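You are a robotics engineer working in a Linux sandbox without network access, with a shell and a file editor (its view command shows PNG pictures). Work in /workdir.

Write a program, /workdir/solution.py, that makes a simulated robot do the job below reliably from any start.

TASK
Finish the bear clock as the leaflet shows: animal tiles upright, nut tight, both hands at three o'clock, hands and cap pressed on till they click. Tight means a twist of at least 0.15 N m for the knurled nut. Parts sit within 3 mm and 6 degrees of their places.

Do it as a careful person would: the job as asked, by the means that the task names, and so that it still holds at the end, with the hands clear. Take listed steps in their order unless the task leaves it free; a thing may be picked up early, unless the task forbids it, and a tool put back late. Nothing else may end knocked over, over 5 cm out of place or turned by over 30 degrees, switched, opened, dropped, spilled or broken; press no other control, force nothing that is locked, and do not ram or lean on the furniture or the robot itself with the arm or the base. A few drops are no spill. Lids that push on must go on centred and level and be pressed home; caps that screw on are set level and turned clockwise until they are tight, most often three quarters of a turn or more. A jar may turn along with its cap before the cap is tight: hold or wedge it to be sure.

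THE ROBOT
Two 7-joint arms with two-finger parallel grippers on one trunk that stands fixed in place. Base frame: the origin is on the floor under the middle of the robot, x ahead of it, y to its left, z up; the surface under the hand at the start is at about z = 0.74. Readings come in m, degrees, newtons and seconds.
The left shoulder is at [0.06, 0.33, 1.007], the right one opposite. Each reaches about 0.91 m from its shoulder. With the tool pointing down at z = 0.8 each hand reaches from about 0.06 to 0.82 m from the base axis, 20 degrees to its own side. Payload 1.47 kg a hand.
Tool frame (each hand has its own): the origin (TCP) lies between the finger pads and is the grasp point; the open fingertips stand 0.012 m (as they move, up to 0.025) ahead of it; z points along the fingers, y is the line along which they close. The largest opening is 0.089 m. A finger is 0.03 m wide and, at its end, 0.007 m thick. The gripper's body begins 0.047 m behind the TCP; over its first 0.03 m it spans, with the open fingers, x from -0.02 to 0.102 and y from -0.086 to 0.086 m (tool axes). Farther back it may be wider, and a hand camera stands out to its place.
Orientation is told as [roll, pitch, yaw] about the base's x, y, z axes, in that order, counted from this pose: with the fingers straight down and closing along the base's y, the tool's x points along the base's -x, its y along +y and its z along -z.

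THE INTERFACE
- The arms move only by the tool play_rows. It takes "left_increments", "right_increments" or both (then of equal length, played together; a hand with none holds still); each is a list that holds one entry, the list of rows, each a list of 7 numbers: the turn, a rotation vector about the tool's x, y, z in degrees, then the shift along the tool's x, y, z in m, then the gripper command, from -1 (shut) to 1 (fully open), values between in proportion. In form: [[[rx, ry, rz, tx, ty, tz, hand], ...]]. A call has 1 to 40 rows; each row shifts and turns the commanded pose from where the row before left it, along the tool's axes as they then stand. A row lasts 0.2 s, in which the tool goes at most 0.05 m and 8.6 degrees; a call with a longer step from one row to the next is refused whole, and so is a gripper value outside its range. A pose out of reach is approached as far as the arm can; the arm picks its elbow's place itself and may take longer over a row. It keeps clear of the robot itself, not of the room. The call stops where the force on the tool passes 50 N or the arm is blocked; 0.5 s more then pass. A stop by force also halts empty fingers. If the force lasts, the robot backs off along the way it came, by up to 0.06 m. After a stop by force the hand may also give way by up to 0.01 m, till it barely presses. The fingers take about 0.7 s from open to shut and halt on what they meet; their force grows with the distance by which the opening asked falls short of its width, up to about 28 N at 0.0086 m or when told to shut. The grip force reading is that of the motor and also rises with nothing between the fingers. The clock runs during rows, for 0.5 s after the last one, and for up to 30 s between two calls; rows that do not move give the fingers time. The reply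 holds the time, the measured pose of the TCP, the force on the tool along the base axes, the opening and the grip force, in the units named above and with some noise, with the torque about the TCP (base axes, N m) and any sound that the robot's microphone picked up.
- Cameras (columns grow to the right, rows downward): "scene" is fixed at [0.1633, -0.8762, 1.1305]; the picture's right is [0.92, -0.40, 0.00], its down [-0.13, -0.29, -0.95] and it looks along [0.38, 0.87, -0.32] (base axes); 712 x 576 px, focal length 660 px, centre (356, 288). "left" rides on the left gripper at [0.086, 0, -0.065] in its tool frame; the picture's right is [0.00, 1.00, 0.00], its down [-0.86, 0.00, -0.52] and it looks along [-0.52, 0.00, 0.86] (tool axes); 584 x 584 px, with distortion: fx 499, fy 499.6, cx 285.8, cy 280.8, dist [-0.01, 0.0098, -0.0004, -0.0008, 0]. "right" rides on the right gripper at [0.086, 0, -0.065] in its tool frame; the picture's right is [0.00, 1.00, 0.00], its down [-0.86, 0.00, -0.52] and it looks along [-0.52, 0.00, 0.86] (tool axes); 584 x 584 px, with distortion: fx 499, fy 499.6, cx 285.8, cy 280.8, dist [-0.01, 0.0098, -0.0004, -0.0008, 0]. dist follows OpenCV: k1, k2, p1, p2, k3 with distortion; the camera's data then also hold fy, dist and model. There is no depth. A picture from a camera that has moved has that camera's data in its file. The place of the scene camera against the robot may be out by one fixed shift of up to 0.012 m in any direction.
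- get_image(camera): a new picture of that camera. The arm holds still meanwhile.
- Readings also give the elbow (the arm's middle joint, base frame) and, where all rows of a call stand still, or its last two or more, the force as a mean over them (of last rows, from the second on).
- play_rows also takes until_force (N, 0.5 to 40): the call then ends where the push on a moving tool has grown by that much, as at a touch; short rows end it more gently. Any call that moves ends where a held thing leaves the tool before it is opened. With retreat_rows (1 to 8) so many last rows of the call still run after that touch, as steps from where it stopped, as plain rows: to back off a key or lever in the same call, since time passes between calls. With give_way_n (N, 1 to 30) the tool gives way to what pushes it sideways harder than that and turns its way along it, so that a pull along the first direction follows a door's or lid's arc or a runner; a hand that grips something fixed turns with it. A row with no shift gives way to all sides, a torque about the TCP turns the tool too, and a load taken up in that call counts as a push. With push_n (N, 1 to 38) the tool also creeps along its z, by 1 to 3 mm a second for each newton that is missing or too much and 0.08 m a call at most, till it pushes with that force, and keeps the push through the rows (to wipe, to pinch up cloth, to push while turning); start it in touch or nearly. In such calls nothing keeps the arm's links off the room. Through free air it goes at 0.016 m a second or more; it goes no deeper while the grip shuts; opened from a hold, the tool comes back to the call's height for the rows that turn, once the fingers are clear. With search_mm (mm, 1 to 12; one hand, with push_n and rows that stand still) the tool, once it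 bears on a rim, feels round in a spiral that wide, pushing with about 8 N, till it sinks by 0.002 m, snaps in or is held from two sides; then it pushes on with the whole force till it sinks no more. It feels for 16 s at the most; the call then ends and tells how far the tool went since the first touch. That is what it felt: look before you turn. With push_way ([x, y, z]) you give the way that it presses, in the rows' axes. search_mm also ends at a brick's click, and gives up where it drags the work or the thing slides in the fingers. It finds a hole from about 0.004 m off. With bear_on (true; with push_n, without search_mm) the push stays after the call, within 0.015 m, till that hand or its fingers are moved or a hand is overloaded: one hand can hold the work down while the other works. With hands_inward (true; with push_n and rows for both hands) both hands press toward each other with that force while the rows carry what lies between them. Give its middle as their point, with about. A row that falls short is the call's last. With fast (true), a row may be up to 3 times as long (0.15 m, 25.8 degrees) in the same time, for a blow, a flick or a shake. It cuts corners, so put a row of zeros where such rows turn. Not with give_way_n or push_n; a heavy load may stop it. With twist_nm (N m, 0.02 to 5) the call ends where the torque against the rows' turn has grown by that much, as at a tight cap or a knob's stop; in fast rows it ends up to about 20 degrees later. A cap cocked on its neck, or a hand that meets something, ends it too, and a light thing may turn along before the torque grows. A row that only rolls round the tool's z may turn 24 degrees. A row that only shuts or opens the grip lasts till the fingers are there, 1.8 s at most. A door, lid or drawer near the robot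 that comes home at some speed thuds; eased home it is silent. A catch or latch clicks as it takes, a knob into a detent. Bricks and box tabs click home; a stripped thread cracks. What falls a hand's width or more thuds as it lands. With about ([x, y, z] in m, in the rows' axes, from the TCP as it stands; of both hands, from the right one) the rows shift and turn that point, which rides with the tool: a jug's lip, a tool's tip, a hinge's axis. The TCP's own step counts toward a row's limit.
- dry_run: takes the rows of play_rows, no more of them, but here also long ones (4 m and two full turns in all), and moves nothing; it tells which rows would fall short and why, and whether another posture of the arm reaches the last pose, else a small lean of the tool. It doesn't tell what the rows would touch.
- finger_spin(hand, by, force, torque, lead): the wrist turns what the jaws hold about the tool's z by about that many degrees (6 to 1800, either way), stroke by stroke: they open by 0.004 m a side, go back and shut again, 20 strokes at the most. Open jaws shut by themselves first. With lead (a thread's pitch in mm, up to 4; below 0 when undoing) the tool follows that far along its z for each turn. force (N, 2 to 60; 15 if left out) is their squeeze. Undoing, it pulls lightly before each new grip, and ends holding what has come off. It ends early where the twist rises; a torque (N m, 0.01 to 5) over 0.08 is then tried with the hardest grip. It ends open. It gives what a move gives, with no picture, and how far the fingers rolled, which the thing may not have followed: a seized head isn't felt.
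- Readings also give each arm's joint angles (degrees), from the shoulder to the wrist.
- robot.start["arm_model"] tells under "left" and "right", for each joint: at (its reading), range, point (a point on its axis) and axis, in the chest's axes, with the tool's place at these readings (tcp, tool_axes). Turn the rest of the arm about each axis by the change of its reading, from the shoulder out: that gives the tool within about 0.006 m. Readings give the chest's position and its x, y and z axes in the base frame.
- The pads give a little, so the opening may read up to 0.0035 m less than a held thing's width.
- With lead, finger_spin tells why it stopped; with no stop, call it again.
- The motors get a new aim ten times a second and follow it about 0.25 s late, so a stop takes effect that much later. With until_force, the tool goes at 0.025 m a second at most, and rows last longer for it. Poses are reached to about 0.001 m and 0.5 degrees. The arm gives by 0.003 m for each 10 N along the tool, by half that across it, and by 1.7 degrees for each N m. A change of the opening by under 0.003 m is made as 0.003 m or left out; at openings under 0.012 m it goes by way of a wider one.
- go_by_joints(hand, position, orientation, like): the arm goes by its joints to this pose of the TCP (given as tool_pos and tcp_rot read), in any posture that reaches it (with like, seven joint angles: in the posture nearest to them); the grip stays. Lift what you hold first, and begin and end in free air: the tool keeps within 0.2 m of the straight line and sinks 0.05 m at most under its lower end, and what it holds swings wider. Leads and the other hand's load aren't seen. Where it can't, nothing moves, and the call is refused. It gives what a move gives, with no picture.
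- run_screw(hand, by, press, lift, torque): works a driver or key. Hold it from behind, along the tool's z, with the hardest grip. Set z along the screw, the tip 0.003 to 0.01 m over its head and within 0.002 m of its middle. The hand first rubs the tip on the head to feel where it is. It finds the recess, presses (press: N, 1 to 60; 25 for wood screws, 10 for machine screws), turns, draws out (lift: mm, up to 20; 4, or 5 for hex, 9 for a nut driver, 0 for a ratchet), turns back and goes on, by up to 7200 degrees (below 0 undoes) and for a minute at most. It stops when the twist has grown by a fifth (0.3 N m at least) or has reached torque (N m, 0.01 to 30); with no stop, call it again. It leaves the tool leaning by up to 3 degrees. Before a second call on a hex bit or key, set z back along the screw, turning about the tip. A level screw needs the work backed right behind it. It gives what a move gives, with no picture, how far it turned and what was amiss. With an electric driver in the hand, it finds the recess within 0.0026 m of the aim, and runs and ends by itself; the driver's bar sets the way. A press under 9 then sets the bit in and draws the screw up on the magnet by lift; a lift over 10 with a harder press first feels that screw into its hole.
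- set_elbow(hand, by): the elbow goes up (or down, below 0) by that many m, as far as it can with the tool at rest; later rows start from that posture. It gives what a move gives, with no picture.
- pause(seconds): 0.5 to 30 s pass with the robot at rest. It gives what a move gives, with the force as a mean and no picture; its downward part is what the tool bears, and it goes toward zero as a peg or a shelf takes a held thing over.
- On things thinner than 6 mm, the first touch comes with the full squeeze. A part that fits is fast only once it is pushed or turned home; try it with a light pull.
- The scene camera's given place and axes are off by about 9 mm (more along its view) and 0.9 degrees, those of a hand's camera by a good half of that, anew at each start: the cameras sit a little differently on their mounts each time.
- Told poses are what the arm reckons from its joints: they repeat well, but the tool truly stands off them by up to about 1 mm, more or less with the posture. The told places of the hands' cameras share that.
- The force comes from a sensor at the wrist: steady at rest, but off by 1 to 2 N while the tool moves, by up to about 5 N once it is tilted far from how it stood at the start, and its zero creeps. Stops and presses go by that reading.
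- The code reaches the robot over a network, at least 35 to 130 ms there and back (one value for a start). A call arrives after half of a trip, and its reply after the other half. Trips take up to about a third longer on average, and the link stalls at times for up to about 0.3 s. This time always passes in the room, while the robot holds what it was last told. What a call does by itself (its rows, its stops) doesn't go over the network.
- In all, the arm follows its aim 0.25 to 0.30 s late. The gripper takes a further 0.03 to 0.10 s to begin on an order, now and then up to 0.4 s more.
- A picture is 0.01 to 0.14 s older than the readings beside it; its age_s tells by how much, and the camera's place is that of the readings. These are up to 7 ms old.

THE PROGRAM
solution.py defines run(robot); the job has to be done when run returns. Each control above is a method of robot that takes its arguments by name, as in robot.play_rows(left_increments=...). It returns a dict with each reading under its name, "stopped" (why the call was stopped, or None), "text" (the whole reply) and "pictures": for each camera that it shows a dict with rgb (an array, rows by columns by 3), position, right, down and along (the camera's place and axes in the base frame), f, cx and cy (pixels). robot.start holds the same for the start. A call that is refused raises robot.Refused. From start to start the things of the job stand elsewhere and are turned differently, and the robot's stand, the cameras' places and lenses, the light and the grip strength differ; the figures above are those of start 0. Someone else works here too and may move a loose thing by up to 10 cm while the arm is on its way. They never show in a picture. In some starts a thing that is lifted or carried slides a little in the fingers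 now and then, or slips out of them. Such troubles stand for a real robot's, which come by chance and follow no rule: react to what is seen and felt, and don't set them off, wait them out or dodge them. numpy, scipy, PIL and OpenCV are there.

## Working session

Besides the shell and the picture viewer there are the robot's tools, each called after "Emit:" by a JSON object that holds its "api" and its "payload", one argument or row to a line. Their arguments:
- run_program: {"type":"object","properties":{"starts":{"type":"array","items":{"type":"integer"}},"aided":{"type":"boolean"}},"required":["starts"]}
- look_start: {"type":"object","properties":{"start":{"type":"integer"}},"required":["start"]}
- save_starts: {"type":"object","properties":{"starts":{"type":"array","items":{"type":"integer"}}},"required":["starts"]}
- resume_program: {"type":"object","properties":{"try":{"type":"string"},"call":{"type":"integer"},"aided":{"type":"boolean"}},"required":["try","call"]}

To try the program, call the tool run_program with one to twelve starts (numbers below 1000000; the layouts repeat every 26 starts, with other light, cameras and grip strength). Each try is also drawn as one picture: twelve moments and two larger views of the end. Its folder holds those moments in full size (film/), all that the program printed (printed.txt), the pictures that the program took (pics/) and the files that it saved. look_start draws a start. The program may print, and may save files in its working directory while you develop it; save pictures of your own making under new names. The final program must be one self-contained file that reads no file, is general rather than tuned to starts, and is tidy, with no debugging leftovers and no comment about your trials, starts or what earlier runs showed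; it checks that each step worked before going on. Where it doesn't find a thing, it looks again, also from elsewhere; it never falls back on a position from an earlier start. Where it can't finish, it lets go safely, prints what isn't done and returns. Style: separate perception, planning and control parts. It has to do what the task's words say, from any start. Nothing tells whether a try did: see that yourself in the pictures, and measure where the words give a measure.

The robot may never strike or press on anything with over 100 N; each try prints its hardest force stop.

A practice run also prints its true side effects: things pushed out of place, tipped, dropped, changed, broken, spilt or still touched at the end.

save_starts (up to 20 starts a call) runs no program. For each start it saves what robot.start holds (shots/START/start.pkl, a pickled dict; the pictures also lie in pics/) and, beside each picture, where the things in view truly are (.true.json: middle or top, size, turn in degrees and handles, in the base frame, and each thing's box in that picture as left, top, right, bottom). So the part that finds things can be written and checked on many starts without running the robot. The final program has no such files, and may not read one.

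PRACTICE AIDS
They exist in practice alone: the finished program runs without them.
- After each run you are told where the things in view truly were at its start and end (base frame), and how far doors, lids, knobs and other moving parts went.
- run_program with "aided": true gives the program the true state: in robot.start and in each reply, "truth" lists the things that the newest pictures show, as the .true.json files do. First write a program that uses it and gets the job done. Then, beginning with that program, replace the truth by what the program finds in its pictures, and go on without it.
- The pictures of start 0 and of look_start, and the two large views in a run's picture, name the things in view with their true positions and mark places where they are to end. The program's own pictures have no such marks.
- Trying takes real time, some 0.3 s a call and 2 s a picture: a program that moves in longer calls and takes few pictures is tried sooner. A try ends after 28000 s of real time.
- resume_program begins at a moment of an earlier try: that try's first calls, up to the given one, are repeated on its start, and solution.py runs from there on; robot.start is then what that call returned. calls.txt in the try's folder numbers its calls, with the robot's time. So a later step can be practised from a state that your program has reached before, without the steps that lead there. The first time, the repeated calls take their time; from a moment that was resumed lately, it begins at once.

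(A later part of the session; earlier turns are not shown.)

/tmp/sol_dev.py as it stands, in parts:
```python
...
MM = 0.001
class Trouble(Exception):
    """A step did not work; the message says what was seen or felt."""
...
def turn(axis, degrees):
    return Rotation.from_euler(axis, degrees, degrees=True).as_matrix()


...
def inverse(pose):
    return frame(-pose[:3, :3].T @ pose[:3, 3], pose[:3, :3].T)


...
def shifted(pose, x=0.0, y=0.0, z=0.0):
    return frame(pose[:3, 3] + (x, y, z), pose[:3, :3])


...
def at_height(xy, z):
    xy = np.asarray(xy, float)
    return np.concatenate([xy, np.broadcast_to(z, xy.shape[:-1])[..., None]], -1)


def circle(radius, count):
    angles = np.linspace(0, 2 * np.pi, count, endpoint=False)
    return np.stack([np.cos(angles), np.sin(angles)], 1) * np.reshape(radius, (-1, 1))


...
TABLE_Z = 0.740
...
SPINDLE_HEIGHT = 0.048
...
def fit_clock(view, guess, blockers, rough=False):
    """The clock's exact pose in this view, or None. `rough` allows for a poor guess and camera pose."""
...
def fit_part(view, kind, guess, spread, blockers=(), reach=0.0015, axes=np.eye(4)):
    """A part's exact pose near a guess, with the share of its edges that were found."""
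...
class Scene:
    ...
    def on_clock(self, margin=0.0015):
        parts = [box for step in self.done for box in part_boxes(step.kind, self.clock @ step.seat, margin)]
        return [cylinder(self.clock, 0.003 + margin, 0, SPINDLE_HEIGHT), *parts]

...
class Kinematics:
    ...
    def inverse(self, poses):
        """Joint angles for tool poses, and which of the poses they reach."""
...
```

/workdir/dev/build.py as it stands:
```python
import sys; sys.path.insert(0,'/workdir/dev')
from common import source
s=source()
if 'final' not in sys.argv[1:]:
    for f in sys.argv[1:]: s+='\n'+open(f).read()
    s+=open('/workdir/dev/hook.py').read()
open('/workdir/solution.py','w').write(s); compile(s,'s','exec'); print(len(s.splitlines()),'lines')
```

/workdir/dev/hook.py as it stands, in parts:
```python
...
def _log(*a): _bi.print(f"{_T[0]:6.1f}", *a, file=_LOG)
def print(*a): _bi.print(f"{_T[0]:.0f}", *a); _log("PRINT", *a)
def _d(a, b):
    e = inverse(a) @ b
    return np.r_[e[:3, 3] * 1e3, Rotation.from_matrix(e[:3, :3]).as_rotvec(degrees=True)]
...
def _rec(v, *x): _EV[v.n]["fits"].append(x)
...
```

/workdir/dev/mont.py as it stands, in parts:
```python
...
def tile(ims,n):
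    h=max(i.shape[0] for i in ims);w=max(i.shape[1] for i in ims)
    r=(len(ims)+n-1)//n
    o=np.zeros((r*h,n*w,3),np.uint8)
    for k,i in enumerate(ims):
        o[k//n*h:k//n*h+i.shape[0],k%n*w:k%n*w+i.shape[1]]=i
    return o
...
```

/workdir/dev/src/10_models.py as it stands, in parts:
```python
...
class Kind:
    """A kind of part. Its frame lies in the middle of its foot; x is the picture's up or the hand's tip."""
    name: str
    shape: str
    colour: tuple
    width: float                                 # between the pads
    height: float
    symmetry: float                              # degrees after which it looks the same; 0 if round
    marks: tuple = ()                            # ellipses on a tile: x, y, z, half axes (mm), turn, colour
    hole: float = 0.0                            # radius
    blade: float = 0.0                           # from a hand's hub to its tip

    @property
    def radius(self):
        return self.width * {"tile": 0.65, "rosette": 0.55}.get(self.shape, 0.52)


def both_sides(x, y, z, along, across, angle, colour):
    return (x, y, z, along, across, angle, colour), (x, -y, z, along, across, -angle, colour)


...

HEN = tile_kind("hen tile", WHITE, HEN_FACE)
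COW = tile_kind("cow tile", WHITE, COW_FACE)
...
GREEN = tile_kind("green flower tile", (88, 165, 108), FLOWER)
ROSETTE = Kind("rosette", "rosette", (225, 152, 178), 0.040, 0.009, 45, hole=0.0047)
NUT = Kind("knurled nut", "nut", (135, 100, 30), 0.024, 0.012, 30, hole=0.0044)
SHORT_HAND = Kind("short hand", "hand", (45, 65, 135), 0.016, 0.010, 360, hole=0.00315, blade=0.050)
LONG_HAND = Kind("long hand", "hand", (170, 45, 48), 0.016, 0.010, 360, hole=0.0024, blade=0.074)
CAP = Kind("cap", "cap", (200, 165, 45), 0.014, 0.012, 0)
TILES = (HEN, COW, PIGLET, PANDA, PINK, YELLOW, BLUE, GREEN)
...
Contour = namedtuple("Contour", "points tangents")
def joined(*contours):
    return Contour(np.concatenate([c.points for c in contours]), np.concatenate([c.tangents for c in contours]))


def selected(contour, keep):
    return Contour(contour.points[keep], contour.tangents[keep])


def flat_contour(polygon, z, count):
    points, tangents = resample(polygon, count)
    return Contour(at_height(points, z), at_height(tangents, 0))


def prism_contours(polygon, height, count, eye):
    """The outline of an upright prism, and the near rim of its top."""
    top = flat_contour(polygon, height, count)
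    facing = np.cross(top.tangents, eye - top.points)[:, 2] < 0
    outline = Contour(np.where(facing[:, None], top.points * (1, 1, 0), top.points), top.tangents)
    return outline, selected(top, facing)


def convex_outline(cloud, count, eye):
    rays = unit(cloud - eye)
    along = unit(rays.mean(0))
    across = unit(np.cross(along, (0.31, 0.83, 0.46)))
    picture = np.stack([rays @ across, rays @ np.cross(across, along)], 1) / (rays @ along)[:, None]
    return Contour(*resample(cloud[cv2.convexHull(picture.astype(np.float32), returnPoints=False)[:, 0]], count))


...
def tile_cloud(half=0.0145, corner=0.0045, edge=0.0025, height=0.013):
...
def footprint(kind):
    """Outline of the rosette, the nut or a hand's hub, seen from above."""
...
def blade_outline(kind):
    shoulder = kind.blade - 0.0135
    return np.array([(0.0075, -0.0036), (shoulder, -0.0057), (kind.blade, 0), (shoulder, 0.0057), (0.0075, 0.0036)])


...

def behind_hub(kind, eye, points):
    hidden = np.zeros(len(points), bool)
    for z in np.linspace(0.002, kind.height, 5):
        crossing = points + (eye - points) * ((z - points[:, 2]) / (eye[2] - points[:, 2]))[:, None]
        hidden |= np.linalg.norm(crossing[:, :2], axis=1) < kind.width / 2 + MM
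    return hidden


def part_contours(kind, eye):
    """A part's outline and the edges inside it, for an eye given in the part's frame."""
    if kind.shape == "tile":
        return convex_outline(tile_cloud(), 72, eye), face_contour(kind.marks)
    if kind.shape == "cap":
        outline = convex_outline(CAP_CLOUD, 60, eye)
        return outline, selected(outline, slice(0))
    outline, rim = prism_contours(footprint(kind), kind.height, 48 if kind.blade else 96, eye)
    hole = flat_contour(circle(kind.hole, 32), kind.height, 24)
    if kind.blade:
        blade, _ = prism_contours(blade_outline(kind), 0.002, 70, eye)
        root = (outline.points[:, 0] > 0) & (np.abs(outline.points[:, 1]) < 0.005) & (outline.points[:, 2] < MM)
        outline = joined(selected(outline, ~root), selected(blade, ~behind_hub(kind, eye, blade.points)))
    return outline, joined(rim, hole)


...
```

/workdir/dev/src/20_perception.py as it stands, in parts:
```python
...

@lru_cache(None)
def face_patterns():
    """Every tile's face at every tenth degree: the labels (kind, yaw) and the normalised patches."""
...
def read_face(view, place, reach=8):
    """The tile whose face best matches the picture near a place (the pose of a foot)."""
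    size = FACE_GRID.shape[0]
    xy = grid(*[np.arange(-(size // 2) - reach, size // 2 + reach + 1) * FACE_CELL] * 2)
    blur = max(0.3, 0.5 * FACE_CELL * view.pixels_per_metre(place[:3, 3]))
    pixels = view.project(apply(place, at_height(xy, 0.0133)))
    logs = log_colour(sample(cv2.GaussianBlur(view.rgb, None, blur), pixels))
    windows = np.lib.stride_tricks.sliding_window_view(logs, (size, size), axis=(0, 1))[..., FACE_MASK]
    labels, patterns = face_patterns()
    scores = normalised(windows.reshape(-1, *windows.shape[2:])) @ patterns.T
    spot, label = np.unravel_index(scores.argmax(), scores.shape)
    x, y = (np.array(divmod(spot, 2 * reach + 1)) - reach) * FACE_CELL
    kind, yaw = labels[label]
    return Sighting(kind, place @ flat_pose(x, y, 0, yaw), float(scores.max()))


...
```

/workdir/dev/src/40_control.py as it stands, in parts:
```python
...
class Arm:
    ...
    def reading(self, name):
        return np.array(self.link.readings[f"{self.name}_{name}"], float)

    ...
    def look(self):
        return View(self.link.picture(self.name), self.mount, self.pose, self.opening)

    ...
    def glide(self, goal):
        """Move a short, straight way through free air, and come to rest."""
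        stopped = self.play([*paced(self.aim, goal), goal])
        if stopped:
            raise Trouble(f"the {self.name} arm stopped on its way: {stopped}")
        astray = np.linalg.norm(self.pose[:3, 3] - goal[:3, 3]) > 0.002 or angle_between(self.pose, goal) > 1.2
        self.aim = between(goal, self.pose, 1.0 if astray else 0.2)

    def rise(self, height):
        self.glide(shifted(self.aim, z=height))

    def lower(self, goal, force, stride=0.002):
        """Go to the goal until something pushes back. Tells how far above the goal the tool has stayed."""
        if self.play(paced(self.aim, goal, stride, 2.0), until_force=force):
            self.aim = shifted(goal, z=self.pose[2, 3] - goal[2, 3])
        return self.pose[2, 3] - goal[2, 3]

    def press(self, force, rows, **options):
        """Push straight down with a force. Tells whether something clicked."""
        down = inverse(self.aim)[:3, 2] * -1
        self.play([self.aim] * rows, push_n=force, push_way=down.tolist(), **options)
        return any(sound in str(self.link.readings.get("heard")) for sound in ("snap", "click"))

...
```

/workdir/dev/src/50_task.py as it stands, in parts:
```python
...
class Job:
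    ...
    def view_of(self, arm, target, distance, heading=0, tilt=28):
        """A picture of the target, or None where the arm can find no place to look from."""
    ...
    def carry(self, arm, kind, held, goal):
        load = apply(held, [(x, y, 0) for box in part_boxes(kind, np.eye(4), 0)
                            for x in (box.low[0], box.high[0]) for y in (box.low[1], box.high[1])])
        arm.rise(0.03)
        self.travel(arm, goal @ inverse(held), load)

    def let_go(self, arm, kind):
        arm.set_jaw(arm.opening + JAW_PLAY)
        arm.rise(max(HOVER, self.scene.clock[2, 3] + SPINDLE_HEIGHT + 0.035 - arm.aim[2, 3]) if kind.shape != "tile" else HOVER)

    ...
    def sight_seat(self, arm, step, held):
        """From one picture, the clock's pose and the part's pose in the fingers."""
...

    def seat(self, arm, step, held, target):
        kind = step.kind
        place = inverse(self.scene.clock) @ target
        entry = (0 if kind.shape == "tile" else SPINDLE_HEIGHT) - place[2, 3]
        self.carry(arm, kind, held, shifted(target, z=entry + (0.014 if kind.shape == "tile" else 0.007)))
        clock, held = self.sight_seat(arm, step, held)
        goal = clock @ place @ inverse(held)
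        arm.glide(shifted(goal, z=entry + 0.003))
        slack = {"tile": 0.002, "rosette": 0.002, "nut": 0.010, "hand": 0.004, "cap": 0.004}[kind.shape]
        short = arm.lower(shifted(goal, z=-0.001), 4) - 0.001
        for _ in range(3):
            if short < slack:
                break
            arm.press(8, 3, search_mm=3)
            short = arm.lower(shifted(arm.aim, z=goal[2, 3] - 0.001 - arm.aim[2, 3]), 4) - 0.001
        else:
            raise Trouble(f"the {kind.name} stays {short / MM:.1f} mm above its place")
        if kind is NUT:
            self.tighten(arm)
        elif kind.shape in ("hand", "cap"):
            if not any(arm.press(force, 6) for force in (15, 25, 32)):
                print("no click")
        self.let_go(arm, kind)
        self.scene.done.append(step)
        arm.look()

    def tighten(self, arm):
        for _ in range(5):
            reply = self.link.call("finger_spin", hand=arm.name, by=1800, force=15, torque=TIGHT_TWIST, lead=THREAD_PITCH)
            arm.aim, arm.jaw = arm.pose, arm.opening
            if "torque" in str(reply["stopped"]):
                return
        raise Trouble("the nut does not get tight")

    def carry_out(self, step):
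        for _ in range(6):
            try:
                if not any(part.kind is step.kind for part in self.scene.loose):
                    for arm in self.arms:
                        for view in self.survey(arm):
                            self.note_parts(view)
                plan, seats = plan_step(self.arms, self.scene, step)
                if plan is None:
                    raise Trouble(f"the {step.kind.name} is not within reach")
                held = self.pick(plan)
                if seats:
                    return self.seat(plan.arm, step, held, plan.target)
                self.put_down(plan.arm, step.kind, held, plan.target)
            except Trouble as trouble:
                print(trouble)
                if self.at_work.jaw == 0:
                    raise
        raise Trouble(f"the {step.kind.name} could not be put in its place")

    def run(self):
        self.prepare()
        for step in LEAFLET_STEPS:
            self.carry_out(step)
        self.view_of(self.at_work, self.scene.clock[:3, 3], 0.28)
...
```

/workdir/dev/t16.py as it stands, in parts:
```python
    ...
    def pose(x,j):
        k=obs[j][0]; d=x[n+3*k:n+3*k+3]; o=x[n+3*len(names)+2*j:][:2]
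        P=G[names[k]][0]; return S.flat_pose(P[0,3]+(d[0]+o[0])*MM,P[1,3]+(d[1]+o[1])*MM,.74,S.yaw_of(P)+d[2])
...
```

```bash
cd /workdir; python - <<'EOF'
import re
p='dev/src/10_models.py'; s=open(p).read()
a=s.index('def both_sides'); b=s.index('HEN = tile_kind')
s=s[:a]+'''def both_sides(x, y, along, across, angle, colour):
    return (x, y, along, across, angle, colour), (x, -y, along, across, -angle, colour)


WHITE, BLACK, RED, ORANGE, CREAM = (225, 222, 220), (48, 44, 52), (215, 45, 65), (215, 140, 45), (205, 195, 175)
MARK_HEIGHT = 0.0146
FLOWER = (*both_sides(4.2, 4.2, 4.3, 3.35, 45, WHITE), *both_sides(-4.2, 4.2, 4.3, 3.35, -45, WHITE),
          (0, 0, 2.4, 2.4, 0, ORANGE))
HEN_FACE = (*both_sides(8.4, 4.0, 3.7, 2.6, 25, RED), (9.2, 0, 4.1, 2.5, 0, RED),
            *both_sides(-1.0, 5.5, 1.65, 1.45, 0, BLACK), *both_sides(-8.0, 1.2, 2.2, 1.25, 0, RED),
            *both_sides(-6.0, 10.0, 3.9, 2.6, -25, CREAM), (-3.5, 0, 2.4, 2.9, 0, ORANGE))
COW_FACE = (*both_sides(7.0, 10.0, 4.3, 3.2, 43, BLACK), *both_sides(9.5, 3.4, 2.3, 1.35, 15, CREAM),
            *both_sides(0.5, 4.6, 1.3, 1.1, 0, BLACK), (-6.5, 0, 4.0, 7.3, 0, (220, 195, 195)),
            *both_sides(-6.0, 2.65, 0.7, 0.65, 0, (110, 80, 80)))
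PIGLET_FACE = (*both_sides(9.0, 9.0, 3.8, 3.3, 0, (228, 215, 222)), (9.0, 0, 1.65, 2.9, 0, (220, 125, 150)),
               *both_sides(1.0, 6.0, 1.3, 1.15, 0, BLACK), (-4.0, 0, 3.15, 4.3, 0, (205, 115, 140)),
               *both_sides(-4.5, 1.7, 1.0, 0.7, 0, (140, 65, 80)))
PANDA_FACE = (*both_sides(1.0, 8.5, 4.2, 3.15, -55, BLACK), (-2.5, 0, 1.3, 1.85, 0, BLACK),
              (8.5, 0, 1.5, 1.1, 0, BLACK), *both_sides(8.0, 3.0, 1.1, 1.1, 0, BLACK),
              *both_sides(1.0, 7.6, 0.8, 0.8, 0, WHITE))


def tile_kind(name, colour, marks):
    return Kind(name, "tile", colour, 0.029, 0.014, 90 if marks is FLOWER else 360, marks)


'''+s[b:]
s=s.replace("# ellipses on a tile: x, y, z, half axes (mm), turn, colour","# ellipses on a tile: x, y, half axes (mm), turn, colour")
s=s.replace('0.009, 45, hole=0.0047','0.009, 45, hole=0.0047').replace('hole=0.0044','hole=0.0043').replace('hole=0.00315','hole=0.0032')
s=s.replace('CAP = Kind("cap", "cap", (200, 165, 45), 0.014, 0.012, 0)','CAP = Kind("cap", "cap", (200, 165, 45), 0.014, 0.013, 0)')
a=s.index('def prism_contours'); b=s.index('def convex_outline')
s=s[:a]+'''def prism_contours(polygon, bottom, top, count, eye):
    """The outline of an upright prism, and the near rim of its top."""
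    rim = flat_contour(polygon, top, count)
    facing = np.cross(rim.tangents, eye - rim.points)[:, 2] < 0
    return Contour(at_height(rim.points[:, :2], np.where(facing, bottom, top)), rim.tangents), selected(rim, facing)


'''+s[b:]
a=s.index('@lru_cache(None)\ndef tile_cloud'); b=s.index('def behind_hub')
s=s[:a]+'''def tile_cloud(half=0.0145, corner=0.0048, edge=0.0038, bottom=0.001, top=0.015):
    """Points on a tile's skin: rounded at its upright corners and round its top."""
    around = circle(1, 32) @ turn("z", 360 / 64)[:2, :2]
    rings = [at_height(np.sign(around) * (half - corner) + around * corner, bottom)]
    for angle in np.radians(np.linspace(0, 90, 6)):
        ring = np.sign(around) * (half - corner) + around * (corner - edge * (1 - np.cos(angle)))
        rings.append(at_height(ring, top - edge * (1 - np.sin(angle))))
    return np.concatenate(rings)


TILE_CLOUD = tile_cloud()
CAP_CLOUD = MM * np.concatenate([at_height(circle(r, 36), z) for r, z in
                                 ((7, 0), *((r, 13.3 - 3.8 * (r / 7) ** 2) for r in (7, 6, 5, 4, 3, 2, 1)))])


def body_of(kind):
    """Outline from above, bottom and top of the rosette, the nut's knurl or a hand's hub."""
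    angles = np.linspace(0, 2 * np.pi, 192, endpoint=False)
    if kind is ROSETTE:
        return circle(0.0189 + 0.0029 * np.cos(4 * angles) ** 2, 192), 0.0005, kind.height
    if kind is NUT:
        return circle(0.0113 + 0.0016 * np.cos(6 * angles) ** 2, 192), 0.0032, kind.height
    return circle(kind.width / 2, 192), 0.0, kind.height


def blade_of(kind):
    """Outline from above, bottom and top of a hand's blade."""
    shoulder = kind.blade - 0.014
    outline = np.array([(0.0075, -0.00405), (shoulder, -0.006), (kind.blade, 0), (shoulder, 0.006), (0.0075, 0.00405)])
    return outline, 0.0 if kind is SHORT_HAND else 0.0015, 0.0021


def mark_outline(mark):
    x, y, along, across, angle, _ = mark
    return MM * ((circle(1, 24) * (along, across)) @ turn("z", angle)[:2, :2].T + (x, y))


def covered_by_mark(points, mark):
    x, y, along, across, angle, _ = mark
    local = (points[:, :2] / MM - (x, y)) @ turn("z", angle)[:2, :2]
    return np.hypot(local[:, 0] / (along + 0.5), local[:, 1] / (across + 0.5)) < 1


@lru_cache(None)
def face_contour(marks):
    """The free edges of the larger marks on a tile."""
    marks = [mark for mark in marks if min(mark[2:4]) > 1.0]
    contours = []
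    for mark in marks:
        contour = flat_contour(mark_outline(mark), MARK_HEIGHT, int(4 + 2 * (mark[2] + mark[3])))
        for other in marks:
            if other is not mark:
                contour = selected(contour, ~covered_by_mark(contour.points, other))
        contours.append(contour)
    return joined(*contours)


'''+s[b:]
s=s.replace("convex_outline(tile_cloud(), 72, eye)","convex_outline(TILE_CLOUD, 72, eye)")
s=s.replace("prism_contours(footprint(kind), kind.height, 48 if kind.blade else 96, eye)","prism_contours(*body_of(kind), 48 if kind.blade else 96, eye)")
s=s.replace("prism_contours(blade_outline(kind), 0.002, 70, eye)","prism_contours(*blade_of(kind), 70, eye)")
open(p,'w').write(s)
p='dev/src/20_perception.py'; s=open(p).read()
s=s.replace("at_height(xy, 0.0133)","at_height(xy, MARK_HEIGHT)")
open(p,'w').write(s)
EOF
cat dev/t11.py; cat dev/x1.py; time python dev/t11.py | tail -40
```

```text
from common import *
S=load('20')
B=[(.634,.009),(.583,.107),(.645,.067),(.611,-.047),(.683,.107),(.679,.071),(.685,.101),(.673,-.029),(.707,.079),(.627,-.039),(.651,.083),(.583,.057),(.629,.073),(.679,-.103),(.607,-.063),(.607,.023),(.585,.039),(.619,-.051),(.643,-.063),(.673,-.089),(.621,-.067),(.625,.009),(.689,.011),(.683,-.047),(.585,-.099),(.685,.007)]
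NM={'cow hour tile':'cow','hen hour tile':'hen','piglet hour tile':'piglet','panda hour tile':'panda','flower tile':'flower','rosette':'rosette','knurled nut':'nut','short clock hand':'short','long clock hand':'long','centre cap':'cap'}
ims=[];tot=0;miss=0
for s in (range(26) if len(sys.argv)<2 else map(int,sys.argv[1:])):
    d=pickle.load(open(f'shots/{s}/start.pkl','rb'))
    for h in('left','right'):
        T=json.load(open(f'shots/{s}/pics/000_{h}.true.json')); T=T if isinstance(T,list) else T['things']
        v=S.View(d['pictures'][h],np.eye(4),tool_of(S,d,h),.089)
        c=S.flat_pose(*B[s],.77,0)
        bl=[S.Box(c,(-.14,-.14,-.03),(.14,.14,0)),S.Box(c,(.14,-.3,-.03),(.4,.3,.02))]
        def free(p): return (np.linalg.norm(p[...,:2]-B[s],axis=-1)>.15)&~S.hidden_by(bl[1:],v.eye,p)
        t=time.time(); F=S.find_parts(v,(B[s][0]-.38,B[s][0]+.38),(B[s][1]-.56,B[s][1]+.6),free); t=time.time()-t
        out=[]; used=set()
        for th in T:
            if 'box' not in th or th['name'] not in NM: continue
            b=th['box']
            if min(b)<4 or max(b)>580: continue
            P=np.array(th['centre']); 
            if not v.sees(P+S.at_height(S.circle(.02,8),0)).all() or not free(P): continue
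            tot+=1
            m=[(np.linalg.norm(S.apply(f.pose,(f.kind.blade/2-.004 if f.kind.blade else 0,0,0))[:2]-P[:2]),i) for i,f in enumerate(F) if NM[th['name']] in f.kind.name]
            if m and min(m)[0]<.016:
                f=F[min(m)[1]]; used.add(min(m)[1])
                off=0 if f.kind is S.SHORT_HAND else 90
                e=S.wrap(S.yaw_of(f.pose)-th['yaw']-off,f.kind.symmetry or 1)
                if abs(e)>4 or f.quality<.55: out.append(f'{f.kind.name} yaw {e:.0f} q{f.quality:.2f}')
            else: out.append('MISS '+th['name']); miss+=1
        for i,f in enumerate(F):
            if i not in used and not any(np.linalg.norm(np.array(th['centre'][:2])-f.pose[:2,3])<.04 and NM.get(th['name'],'?') in f.kind.name for th in T): out.append(f'extra {f.kind.name} {f.pose[:2,3]} q{f.quality:.2f}')
        print(s,h,len(F),f'{t:.1f}s',out)
        im=cv2.resize(d['pictures'][h]['rgb'][...,::-1].copy(),None,fx=1.5,fy=1.5,interpolation=cv2.INTER_CUBIC)
        for f in F:
            draw(S,im,v,f.kind,f.pose,sc=1.5); cv2.putText(im,f.kind.name[:6],tuple((v.project(f.pose[:3,3])*1.5+25).astype(int)),0,.5,(0,255,255),1)
        ims.append(im)
print(tot,miss)
cv2.imwrite("out/a.png",tile(ims[:4],2)); pickle.dump(ims,open("/tmp/ims.pkl","wb"))
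def _collect(self):
    self.prepare()
    parts=list(self.scene.loose)
    for arm in self.arms:
        side=np.sign(arm.rest[1,3]); seen=set()
        for p in sorted(parts,key=lambda p:p.pose[0,3]):
            key='f' if p.kind.marks is FLOWER else p.kind.name
            if p.pose[1,3]*side<0 or key in seen: continue
            seen.add(key); _log('TARGET',p.kind.name)
            t=apply(p.pose,(.3*p.kind.blade,0,.006))
            for hd,tl,d in((0,30,.16),(0,-10,.17),(75,0,.16),(140,-5,.17),(-75,0,.16),(-140,-5,.17)):
                try:
                    v=self.view_of(arm,t,d,hd,tl)
                    if v: _EV[v.n]['target']=(p.kind.name,p.pose)
                except Trouble as e: print(e)
Job.run=_collect
6 right 8 0.9s []
7 left 6 0.5s ['extra cap [0.73 0.26] q0.88']
7 right 7 0.7s []
8 left 3 0.4s ['MISS rosette', 'extra panda tile [0.69 0.48] q0.41', 'extra cap [0.76 0.48] q0.97']
8 right 7 0.9s []
9 left 8 0.5s ['extra cap [0.75 0.15] q0.98']
9 right 8 0.9s []
10 left 6 0.5s ['rosette yaw 0 q0.46', 'extra cap [0.74 0.43] q0.90']
10 right 8 0.9s ['extra cow tile [ 1.   -0.24] q0.42']
11 left 8 0.5s ['extra cap [0.64 0.44] q0.95']
11 right 7 0.7s ['green flower tile yaw -5 q0.55']
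12 left 7 0.4s []
12 right 7 0.9s []
13 left 7 0.5s []
13 right 8 0.9s ['green flower tile yaw 9 q0.44']
14 left 7 0.5s ['extra cap [0.65 0.34] q0.95']
14 right 5 0.7s ['MISS flower tile']
15 left 7 0.4s ['extra cap [0.62 0.41] q0.93']
15 right 7 0.9s []
16 left 8 0.5s ['extra cap [0.77 0.42] q0.95']
16 right 5 0.7s []
17 left 8 0.5s ['extra cap [0.7  0.29] q0.95']
17 right 4 0.4s []
18 left 8 0.5s ['extra cap [0.71 0.18] q0.95']
18 right 7 0.8s ['MISS long clock hand']
19 left 7 0.5s ['extra cap [0.78 0.23] q0.97']
19 right 7 0.9s []
20 left 1 0.4s ['extra cap [0.66 0.34] q0.93']
20 right 8 0.9s []
21 left 6 0.4s []
21 right 7 0.9s []
22 left 7 0.5s []
22 right 7 0.9s []
23 left 7 0.5s []
23 right 6 0.9s ['green flower tile yaw -6 q0.48']
24 left 6 0.5s ['extra cap [0.65 0.2 ] q0.92']
24 right 7 0.9s ['MISS flower tile']
25 left 8 0.5s ['extra cap [0.74 0.39] q0.90']
25 right 8 0.9s []
329 5
real	0m34.848s
user	0m43.771s
sys	0m1.686s
```

```bash
cd /workdir; python - <<'EOF'
p='dev/src/50_task.py'; s=open(p).read()
a=s.index('    def seat(self'); b=s.index('    def tighten')
s=s[:a]+'''    def seat(self, arm, step, held, target):
        kind = step.kind
        place = inverse(self.scene.clock) @ target
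        entry = (0 if kind.shape == "tile" else SPINDLE_HEIGHT) - place[2, 3]
        hover = entry + (0.014 if kind.shape == "tile" else 0.007)
        slack = {"tile": 0.002, "rosette": 0.002, "nut": 0.008, "hand": 0.004, "cap": 0.004}[kind.shape]
        self.carry(arm, kind, held, shifted(target, z=hover))
        for offset in ((0, 0), (0, 0), *circle(0.001, 6)):
            self.scene.clock, held = self.sight_seat(arm, step, held)
            goal = shifted(self.scene.clock @ place @ inverse(held), *offset)
            arm.glide(shifted(goal, z=entry + 0.003))
            short = arm.lower(shifted(goal, z=-0.001), 4) - 0.001
            _log("   SHORT", kind.name, round(short * 1e3, 1), "off", _d(goal, arm.pose), "M", arm.reading("moment"))
            if short < slack:
                break
            arm.look()
            arm.glide(shifted(goal, z=hover))
        else:
            raise Trouble(f"the {kind.name} stays {short / MM:.1f} mm above its place")
        if kind is NUT:
            self.tighten(arm)
        elif kind.shape in ("hand", "cap"):
            arm.look()
            if not any(arm.press(force, 6) for force in (15, 25, 32)):
                print("no click")
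            _log("   PRESSED", kind.name, "off", _d(goal, arm.pose))
            arm.look()
        self.let_go(arm, kind)
        self.scene.done.append(step)
        view = arm.look()
        clock = fit_clock(view, self.scene.clock, self.scene.on_clock())
        if clock is not None:
            part = fit_part(view, kind, clock @ place, (2, 2, 2, 1, 1, 8))
            _rec(view, "part", kind.name, part.pose, part.quality)
            _log("   SEATED", kind.name, _d(clock @ place, part.pose), round(part.quality, 2))

'''+s[b:]
s=s.replace("                if self.at_work.jaw == 0:\n                    raise\n","                if self.at_work.jaw == 0:\n                    self.at_work.look()\n                    p = self.at_work.pose[:3, 3]\n                    self.at_work.rise(0.03)\n                    for h in (0, 60, -60):\n                        self.view_of(self.at_work, (p[0], p[1], TABLE_Z + 0.02), 0.25, h, 15)\n                    raise\n")
open(p,'w').write(s)
EOF
python dev/build.py
```

```text
1534 lines
```

Emit:
{"api": "run_program", "payload": {
  "starts": [0,1,2,3]
}}

```text
start 0: the program ran to its end; ended at 85 s after 46 calls; force stops 0; side effects: none; picture: runs/012_start0/film.png
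truly, at the start (base frame, m): cow hour tile middle [0.575, 0.173, 0.747], turned -2.0 degrees; flower tile middle [0.457, -0.069, 0.747], turned -120.0 degrees; flower tile middle [0.442, 0.177, 0.747], turned -118.0 degrees; hen hour tile middle [0.509, -0.258, 0.747], turned -179.0 degrees; flower tile middle [0.508, 0.255, 0.747], turned -86.0 degrees; piglet hour tile middle [0.565, -0.209, 0.747], turned -86.0 degrees; flower tile middle [0.643, 0.35, 0.747], turned -49.0 degrees; flower tile middle [0.622, -0.205, 0.747], turned 162.0 degrees; panda hour tile middle [0.712, 0.205, 0.747], turned -118.0 degrees; flower tile middle [0.681, -0.184, 0.747], turned -75.0 degrees; flower tile middle [0.631, 0.239, 0.747], turned -101.0 degrees; flower tile middle [0.79, -0.303, 0.747], turned -151.0 degrees; rosette middle [0.409, 0.305, 0.744], turned 23.0 degrees; knurled nut middle [0.694, 0.402, 0.746], turned -102.0 degrees; short clock hand middle [0.547, -0.392, 0.745], turned 119.0 degrees; long clock hand middle [0.568, -0.333, 0.745], turned 83.0 degrees
truly, at the end (base frame, m): cow hour tile middle [0.575, 0.173, 0.747], turned -2.0 degrees; flower tile middle [0.457, -0.069, 0.747], turned -120.0 degrees; flower tile middle [0.442, 0.177, 0.747], turned -118.0 degrees; hen hour tile middle [0.509, -0.258, 0.747], turned -179.0 degrees; flower tile middle [0.508, 0.255, 0.747], turned -86.0 degrees; piglet hour tile middle [0.565, -0.209, 0.747], turned -86.0 degrees; flower tile middle [0.643, 0.35, 0.747], turned -49.0 degrees; flower tile middle [0.622, -0.205, 0.747], turned 162.0 degrees; panda hour tile middle [0.712, 0.205, 0.747], turned -118.0 degrees; flower tile middle [0.681, -0.184, 0.747], turned -75.0 degrees; flower tile middle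 [0.631, 0.239, 0.747], turned -101.0 degrees; flower tile middle [0.79, -0.303, 0.747], turned -151.0 degrees; rosette middle [0.343, 0.29, 0.744], turned -6.0 degrees; knurled nut middle [0.694, 0.402, 0.746], turned -102.0 degrees; short clock hand middle [0.547, -0.392, 0.745], turned 119.0 degrees; long clock hand middle [0.568, -0.333, 0.745], turned 83.0 degrees
72 the fingers closed to 0.0000 m on the rosette
85 Not done: the fingers closed to 0.0000 m on the rosette
sim time 85.0 calls 46

start 1: the program ran to its end; ended at 551 s after 300 calls; force stops 0; side effects: none; picture: runs/012_start1/film.png
truly, at the start (base frame, m): cow hour tile middle [0.484, 0.317, 0.747], turned 32.0 degrees; flower tile middle [0.628, -0.138, 0.747], turned -176.0 degrees; flower tile middle [0.569, 0.422, 0.747], turned 0.0 degrees; hen hour tile middle [0.389, -0.123, 0.747], turned -176.0 degrees; flower tile middle [0.557, 0.323, 0.747], turned 7.0 degrees; piglet hour tile middle [0.49, -0.1, 0.747], turned 71.0 degrees; flower tile middle [0.637, 0.409, 0.747], turned -84.0 degrees; flower tile middle [0.546, -0.154, 0.747], turned -57.0 degrees; panda hour tile middle [0.647, 0.353, 0.747], turned 52.0 degrees; flower tile middle [0.703, -0.077, 0.747], turned 158.0 degrees; flower tile middle [0.735, 0.308, 0.747], turned 139.0 degrees; flower tile middle [0.684, -0.173, 0.747], turned -143.0 degrees; rosette middle [0.407, 0.416, 0.744], turned 46.0 degrees; short clock hand middle [0.564, -0.249, 0.745], turned 50.0 degrees; long clock hand middle [0.635, -0.333, 0.745], turned -166.0 degrees; centre cap middle [0.693, 0.508, 0.746], turned -107.0 degrees
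truly, at the end (base frame, m): cow hour tile middle [0.583, 0.003, 0.772], turned -89.0 degrees; flower tile middle [0.531, 0.017, 0.772], turned 180.0 degrees; flower tile middle [0.492, 0.161, 0.772], turned 0.0 degrees; hen hour tile middle [0.688, 0.107, 0.772], turned -90.0 degrees; flower tile middle [0.531, 0.199, 0.772], turned -1.0 degrees; piglet hour tile middle [0.478, 0.108, 0.772], turned -90.0 degrees; flower tile middle [0.675, 0.161, 0.772], turned -90.0 degrees; flower tile middle [0.635, 0.017, 0.772], turned -1.0 degrees; panda hour tile middle [0.583, 0.213, 0.772], turned -90.0 degrees; flower tile middle [0.674, 0.055, 0.772], turned -180.0 degrees; flower tile middle [0.636, 0.199, 0.772], turned 90.0 degrees; flower tile middle [0.493, 0.056, 0.772], turned -90.0 degrees; rosette middle [0.583, 0.108, 0.774], turned 0.0 degrees; knurled nut middle [0.583, 0.108, 0.785], turned -80.0 degrees; short clock hand middle [0.583, 0.087, 0.797], turned -90.0 degrees; long clock hand middle [0.616, 0.108, 0.808], turned -90.0 degrees
sim time 550.9 calls 300

start 2: the program ran to its end; ended at 129 s after 81 calls; force stops 0; side effects: none; picture: runs/012_start2/film.png
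truly, at the start (base frame, m): cow hour tile middle [0.53, 0.294, 0.747], turned 18.0 degrees; flower tile middle [0.444, -0.191, 0.747], turned 18.0 degrees; flower tile middle [0.442, 0.325, 0.747], turned 88.0 degrees; hen hour tile middle [0.566, -0.14, 0.747], turned -123.0 degrees; flower tile middle [0.73, 0.313, 0.747], turned -104.0 degrees; piglet hour tile middle [0.633, -0.119, 0.747], turned -75.0 degrees; flower tile middle [0.659, 0.253, 0.747], turned -25.0 degrees; flower tile middle [0.565, -0.219, 0.747], turned 68.0 degrees; panda hour tile middle [0.6, 0.268, 0.747], turned 132.0 degrees; flower tile middle [0.698, -0.12, 0.747], turned -117.0 degrees; flower tile middle [0.659, 0.314, 0.747], turned -100.0 degrees; flower tile middle [0.665, -0.22, 0.747], turned -122.0 degrees; rosette middle [0.641, 0.395, 0.744], turned 48.0 degrees; knurled nut middle [0.68, 0.482, 0.746], turned -145.0 degrees; short clock hand middle [0.489, -0.261, 0.745], turned -137.0 degrees; long clock hand middle [0.828, -0.256, 0.745], turned -55.0 degrees
truly, at the end (base frame, m): cow hour tile middle [0.53, 0.294, 0.747], turned 18.0 degrees; flower tile middle [0.444, -0.191, 0.747], turned 18.0 degrees; flower tile middle [0.442, 0.325, 0.747], turned 88.0 degrees; hen hour tile middle [0.566, -0.14, 0.747], turned -123.0 degrees; flower tile middle [0.73, 0.313, 0.747], turned -104.0 degrees; piglet hour tile middle [0.633, -0.119, 0.747], turned -75.0 degrees; flower tile middle [0.659, 0.253, 0.747], turned -25.0 degrees; flower tile middle [0.565, -0.219, 0.747], turned 68.0 degrees; panda hour tile middle [0.6, 0.268, 0.747], turned 132.0 degrees; flower tile middle [0.698, -0.12, 0.747], turned -117.0 degrees; flower tile middle [0.659, 0.314, 0.747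], turned -100.0 degrees; flower tile middle [0.665, -0.22, 0.747], turned -122.0 degrees; rosette middle [0.633, 0.057, 0.774], turned 0.0 degrees; knurled nut middle [0.594, 0.215, 0.746], turned 9.0 degrees; short clock hand middle [0.489, -0.261, 0.745], turned -137.0 degrees; long clock hand middle [0.828, -0.256, 0.745], turned -55.0 degrees
61 the rosette is no longer where it was
118 the left arm stopped on its way: stopped (left hand): the held thing left the tool; the commanded pose is now the measured one
129 Not done: the left arm stopped on its way: stopped (left hand): the held thing left the tool; the commanded pose is now the measured one
sim time 129.3 calls 81

start 3: the program ran to its end; ended at 84 s after 50 calls; force stops 0; side effects: none; picture: runs/012_start3/film.png
truly, at the start (base frame, m): cow hour tile middle [0.502, 0.13, 0.747], turned -157.0 degrees; flower tile middle [0.503, -0.276, 0.747], turned 141.0 degrees; flower tile middle [0.372, 0.091, 0.747], turned 180.0 degrees; hen hour tile middle [0.575, -0.352, 0.747], turned 163.0 degrees; flower tile middle [0.668, 0.137, 0.747], turned -8.0 degrees; piglet hour tile middle [0.644, -0.217, 0.747], turned -172.0 degrees; flower tile middle [0.564, 0.136, 0.747], turned -153.0 degrees; flower tile middle [0.621, -0.288, 0.747], turned -79.0 degrees; panda hour tile middle [0.728, 0.172, 0.747], turned 101.0 degrees; flower tile middle [0.804, -0.242, 0.747], turned -41.0 degrees; flower tile middle [0.762, 0.253, 0.747], turned -67.0 degrees; flower tile middle [0.709, -0.249, 0.747], turned -97.0 degrees; rosette middle [0.627, 0.398, 0.744], turned -64.0 degrees; knurled nut middle [0.579, 0.269, 0.746], turned 91.0 degrees; short clock hand middle [0.437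, -0.374, 0.745], turned -61.0 degrees; long clock hand middle [0.678, -0.486, 0.745], turned 156.0 degrees
truly, at the end (base frame, m): cow hour tile middle [0.502, 0.13, 0.747], turned -157.0 degrees; flower tile middle [0.503, -0.276, 0.747], turned 141.0 degrees; flower tile middle [0.372, 0.091, 0.747], turned 180.0 degrees; hen hour tile middle [0.575, -0.352, 0.747], turned 163.0 degrees; flower tile middle [0.668, 0.137, 0.747], turned -8.0 degrees; piglet hour tile middle [0.644, -0.217, 0.747], turned -172.0 degrees; flower tile middle [0.564, 0.136, 0.747], turned -153.0 degrees; flower tile middle [0.621, -0.288, 0.747], turned -79.0 degrees; panda hour tile middle [0.728, 0.172, 0.747], turned 101.0 degrees; flower tile middle [0.804, -0.242, 0.747], turned -41.0 degrees; flower tile middle [0.762, 0.253, 0.747], turned -67.0 degrees; flower tile middle [0.709, -0.249, 0.747], turned -97.0 degrees; rosette middle [0.633, -0.042, 0.774], turned -90.0 degrees; knurled nut middle [0.579, 0.269, 0.746], turned 91.0 degrees; short clock hand middle [0.437, -0.374, 0.745], turned -61.0 degrees; long clock hand middle [0.678, -0.486, 0.745], turned 156.0 degrees
71 the rosette is not seen in the fingers
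84 Not done: the rosette is not seen in the fingers
sim time 84.4 calls 50
```

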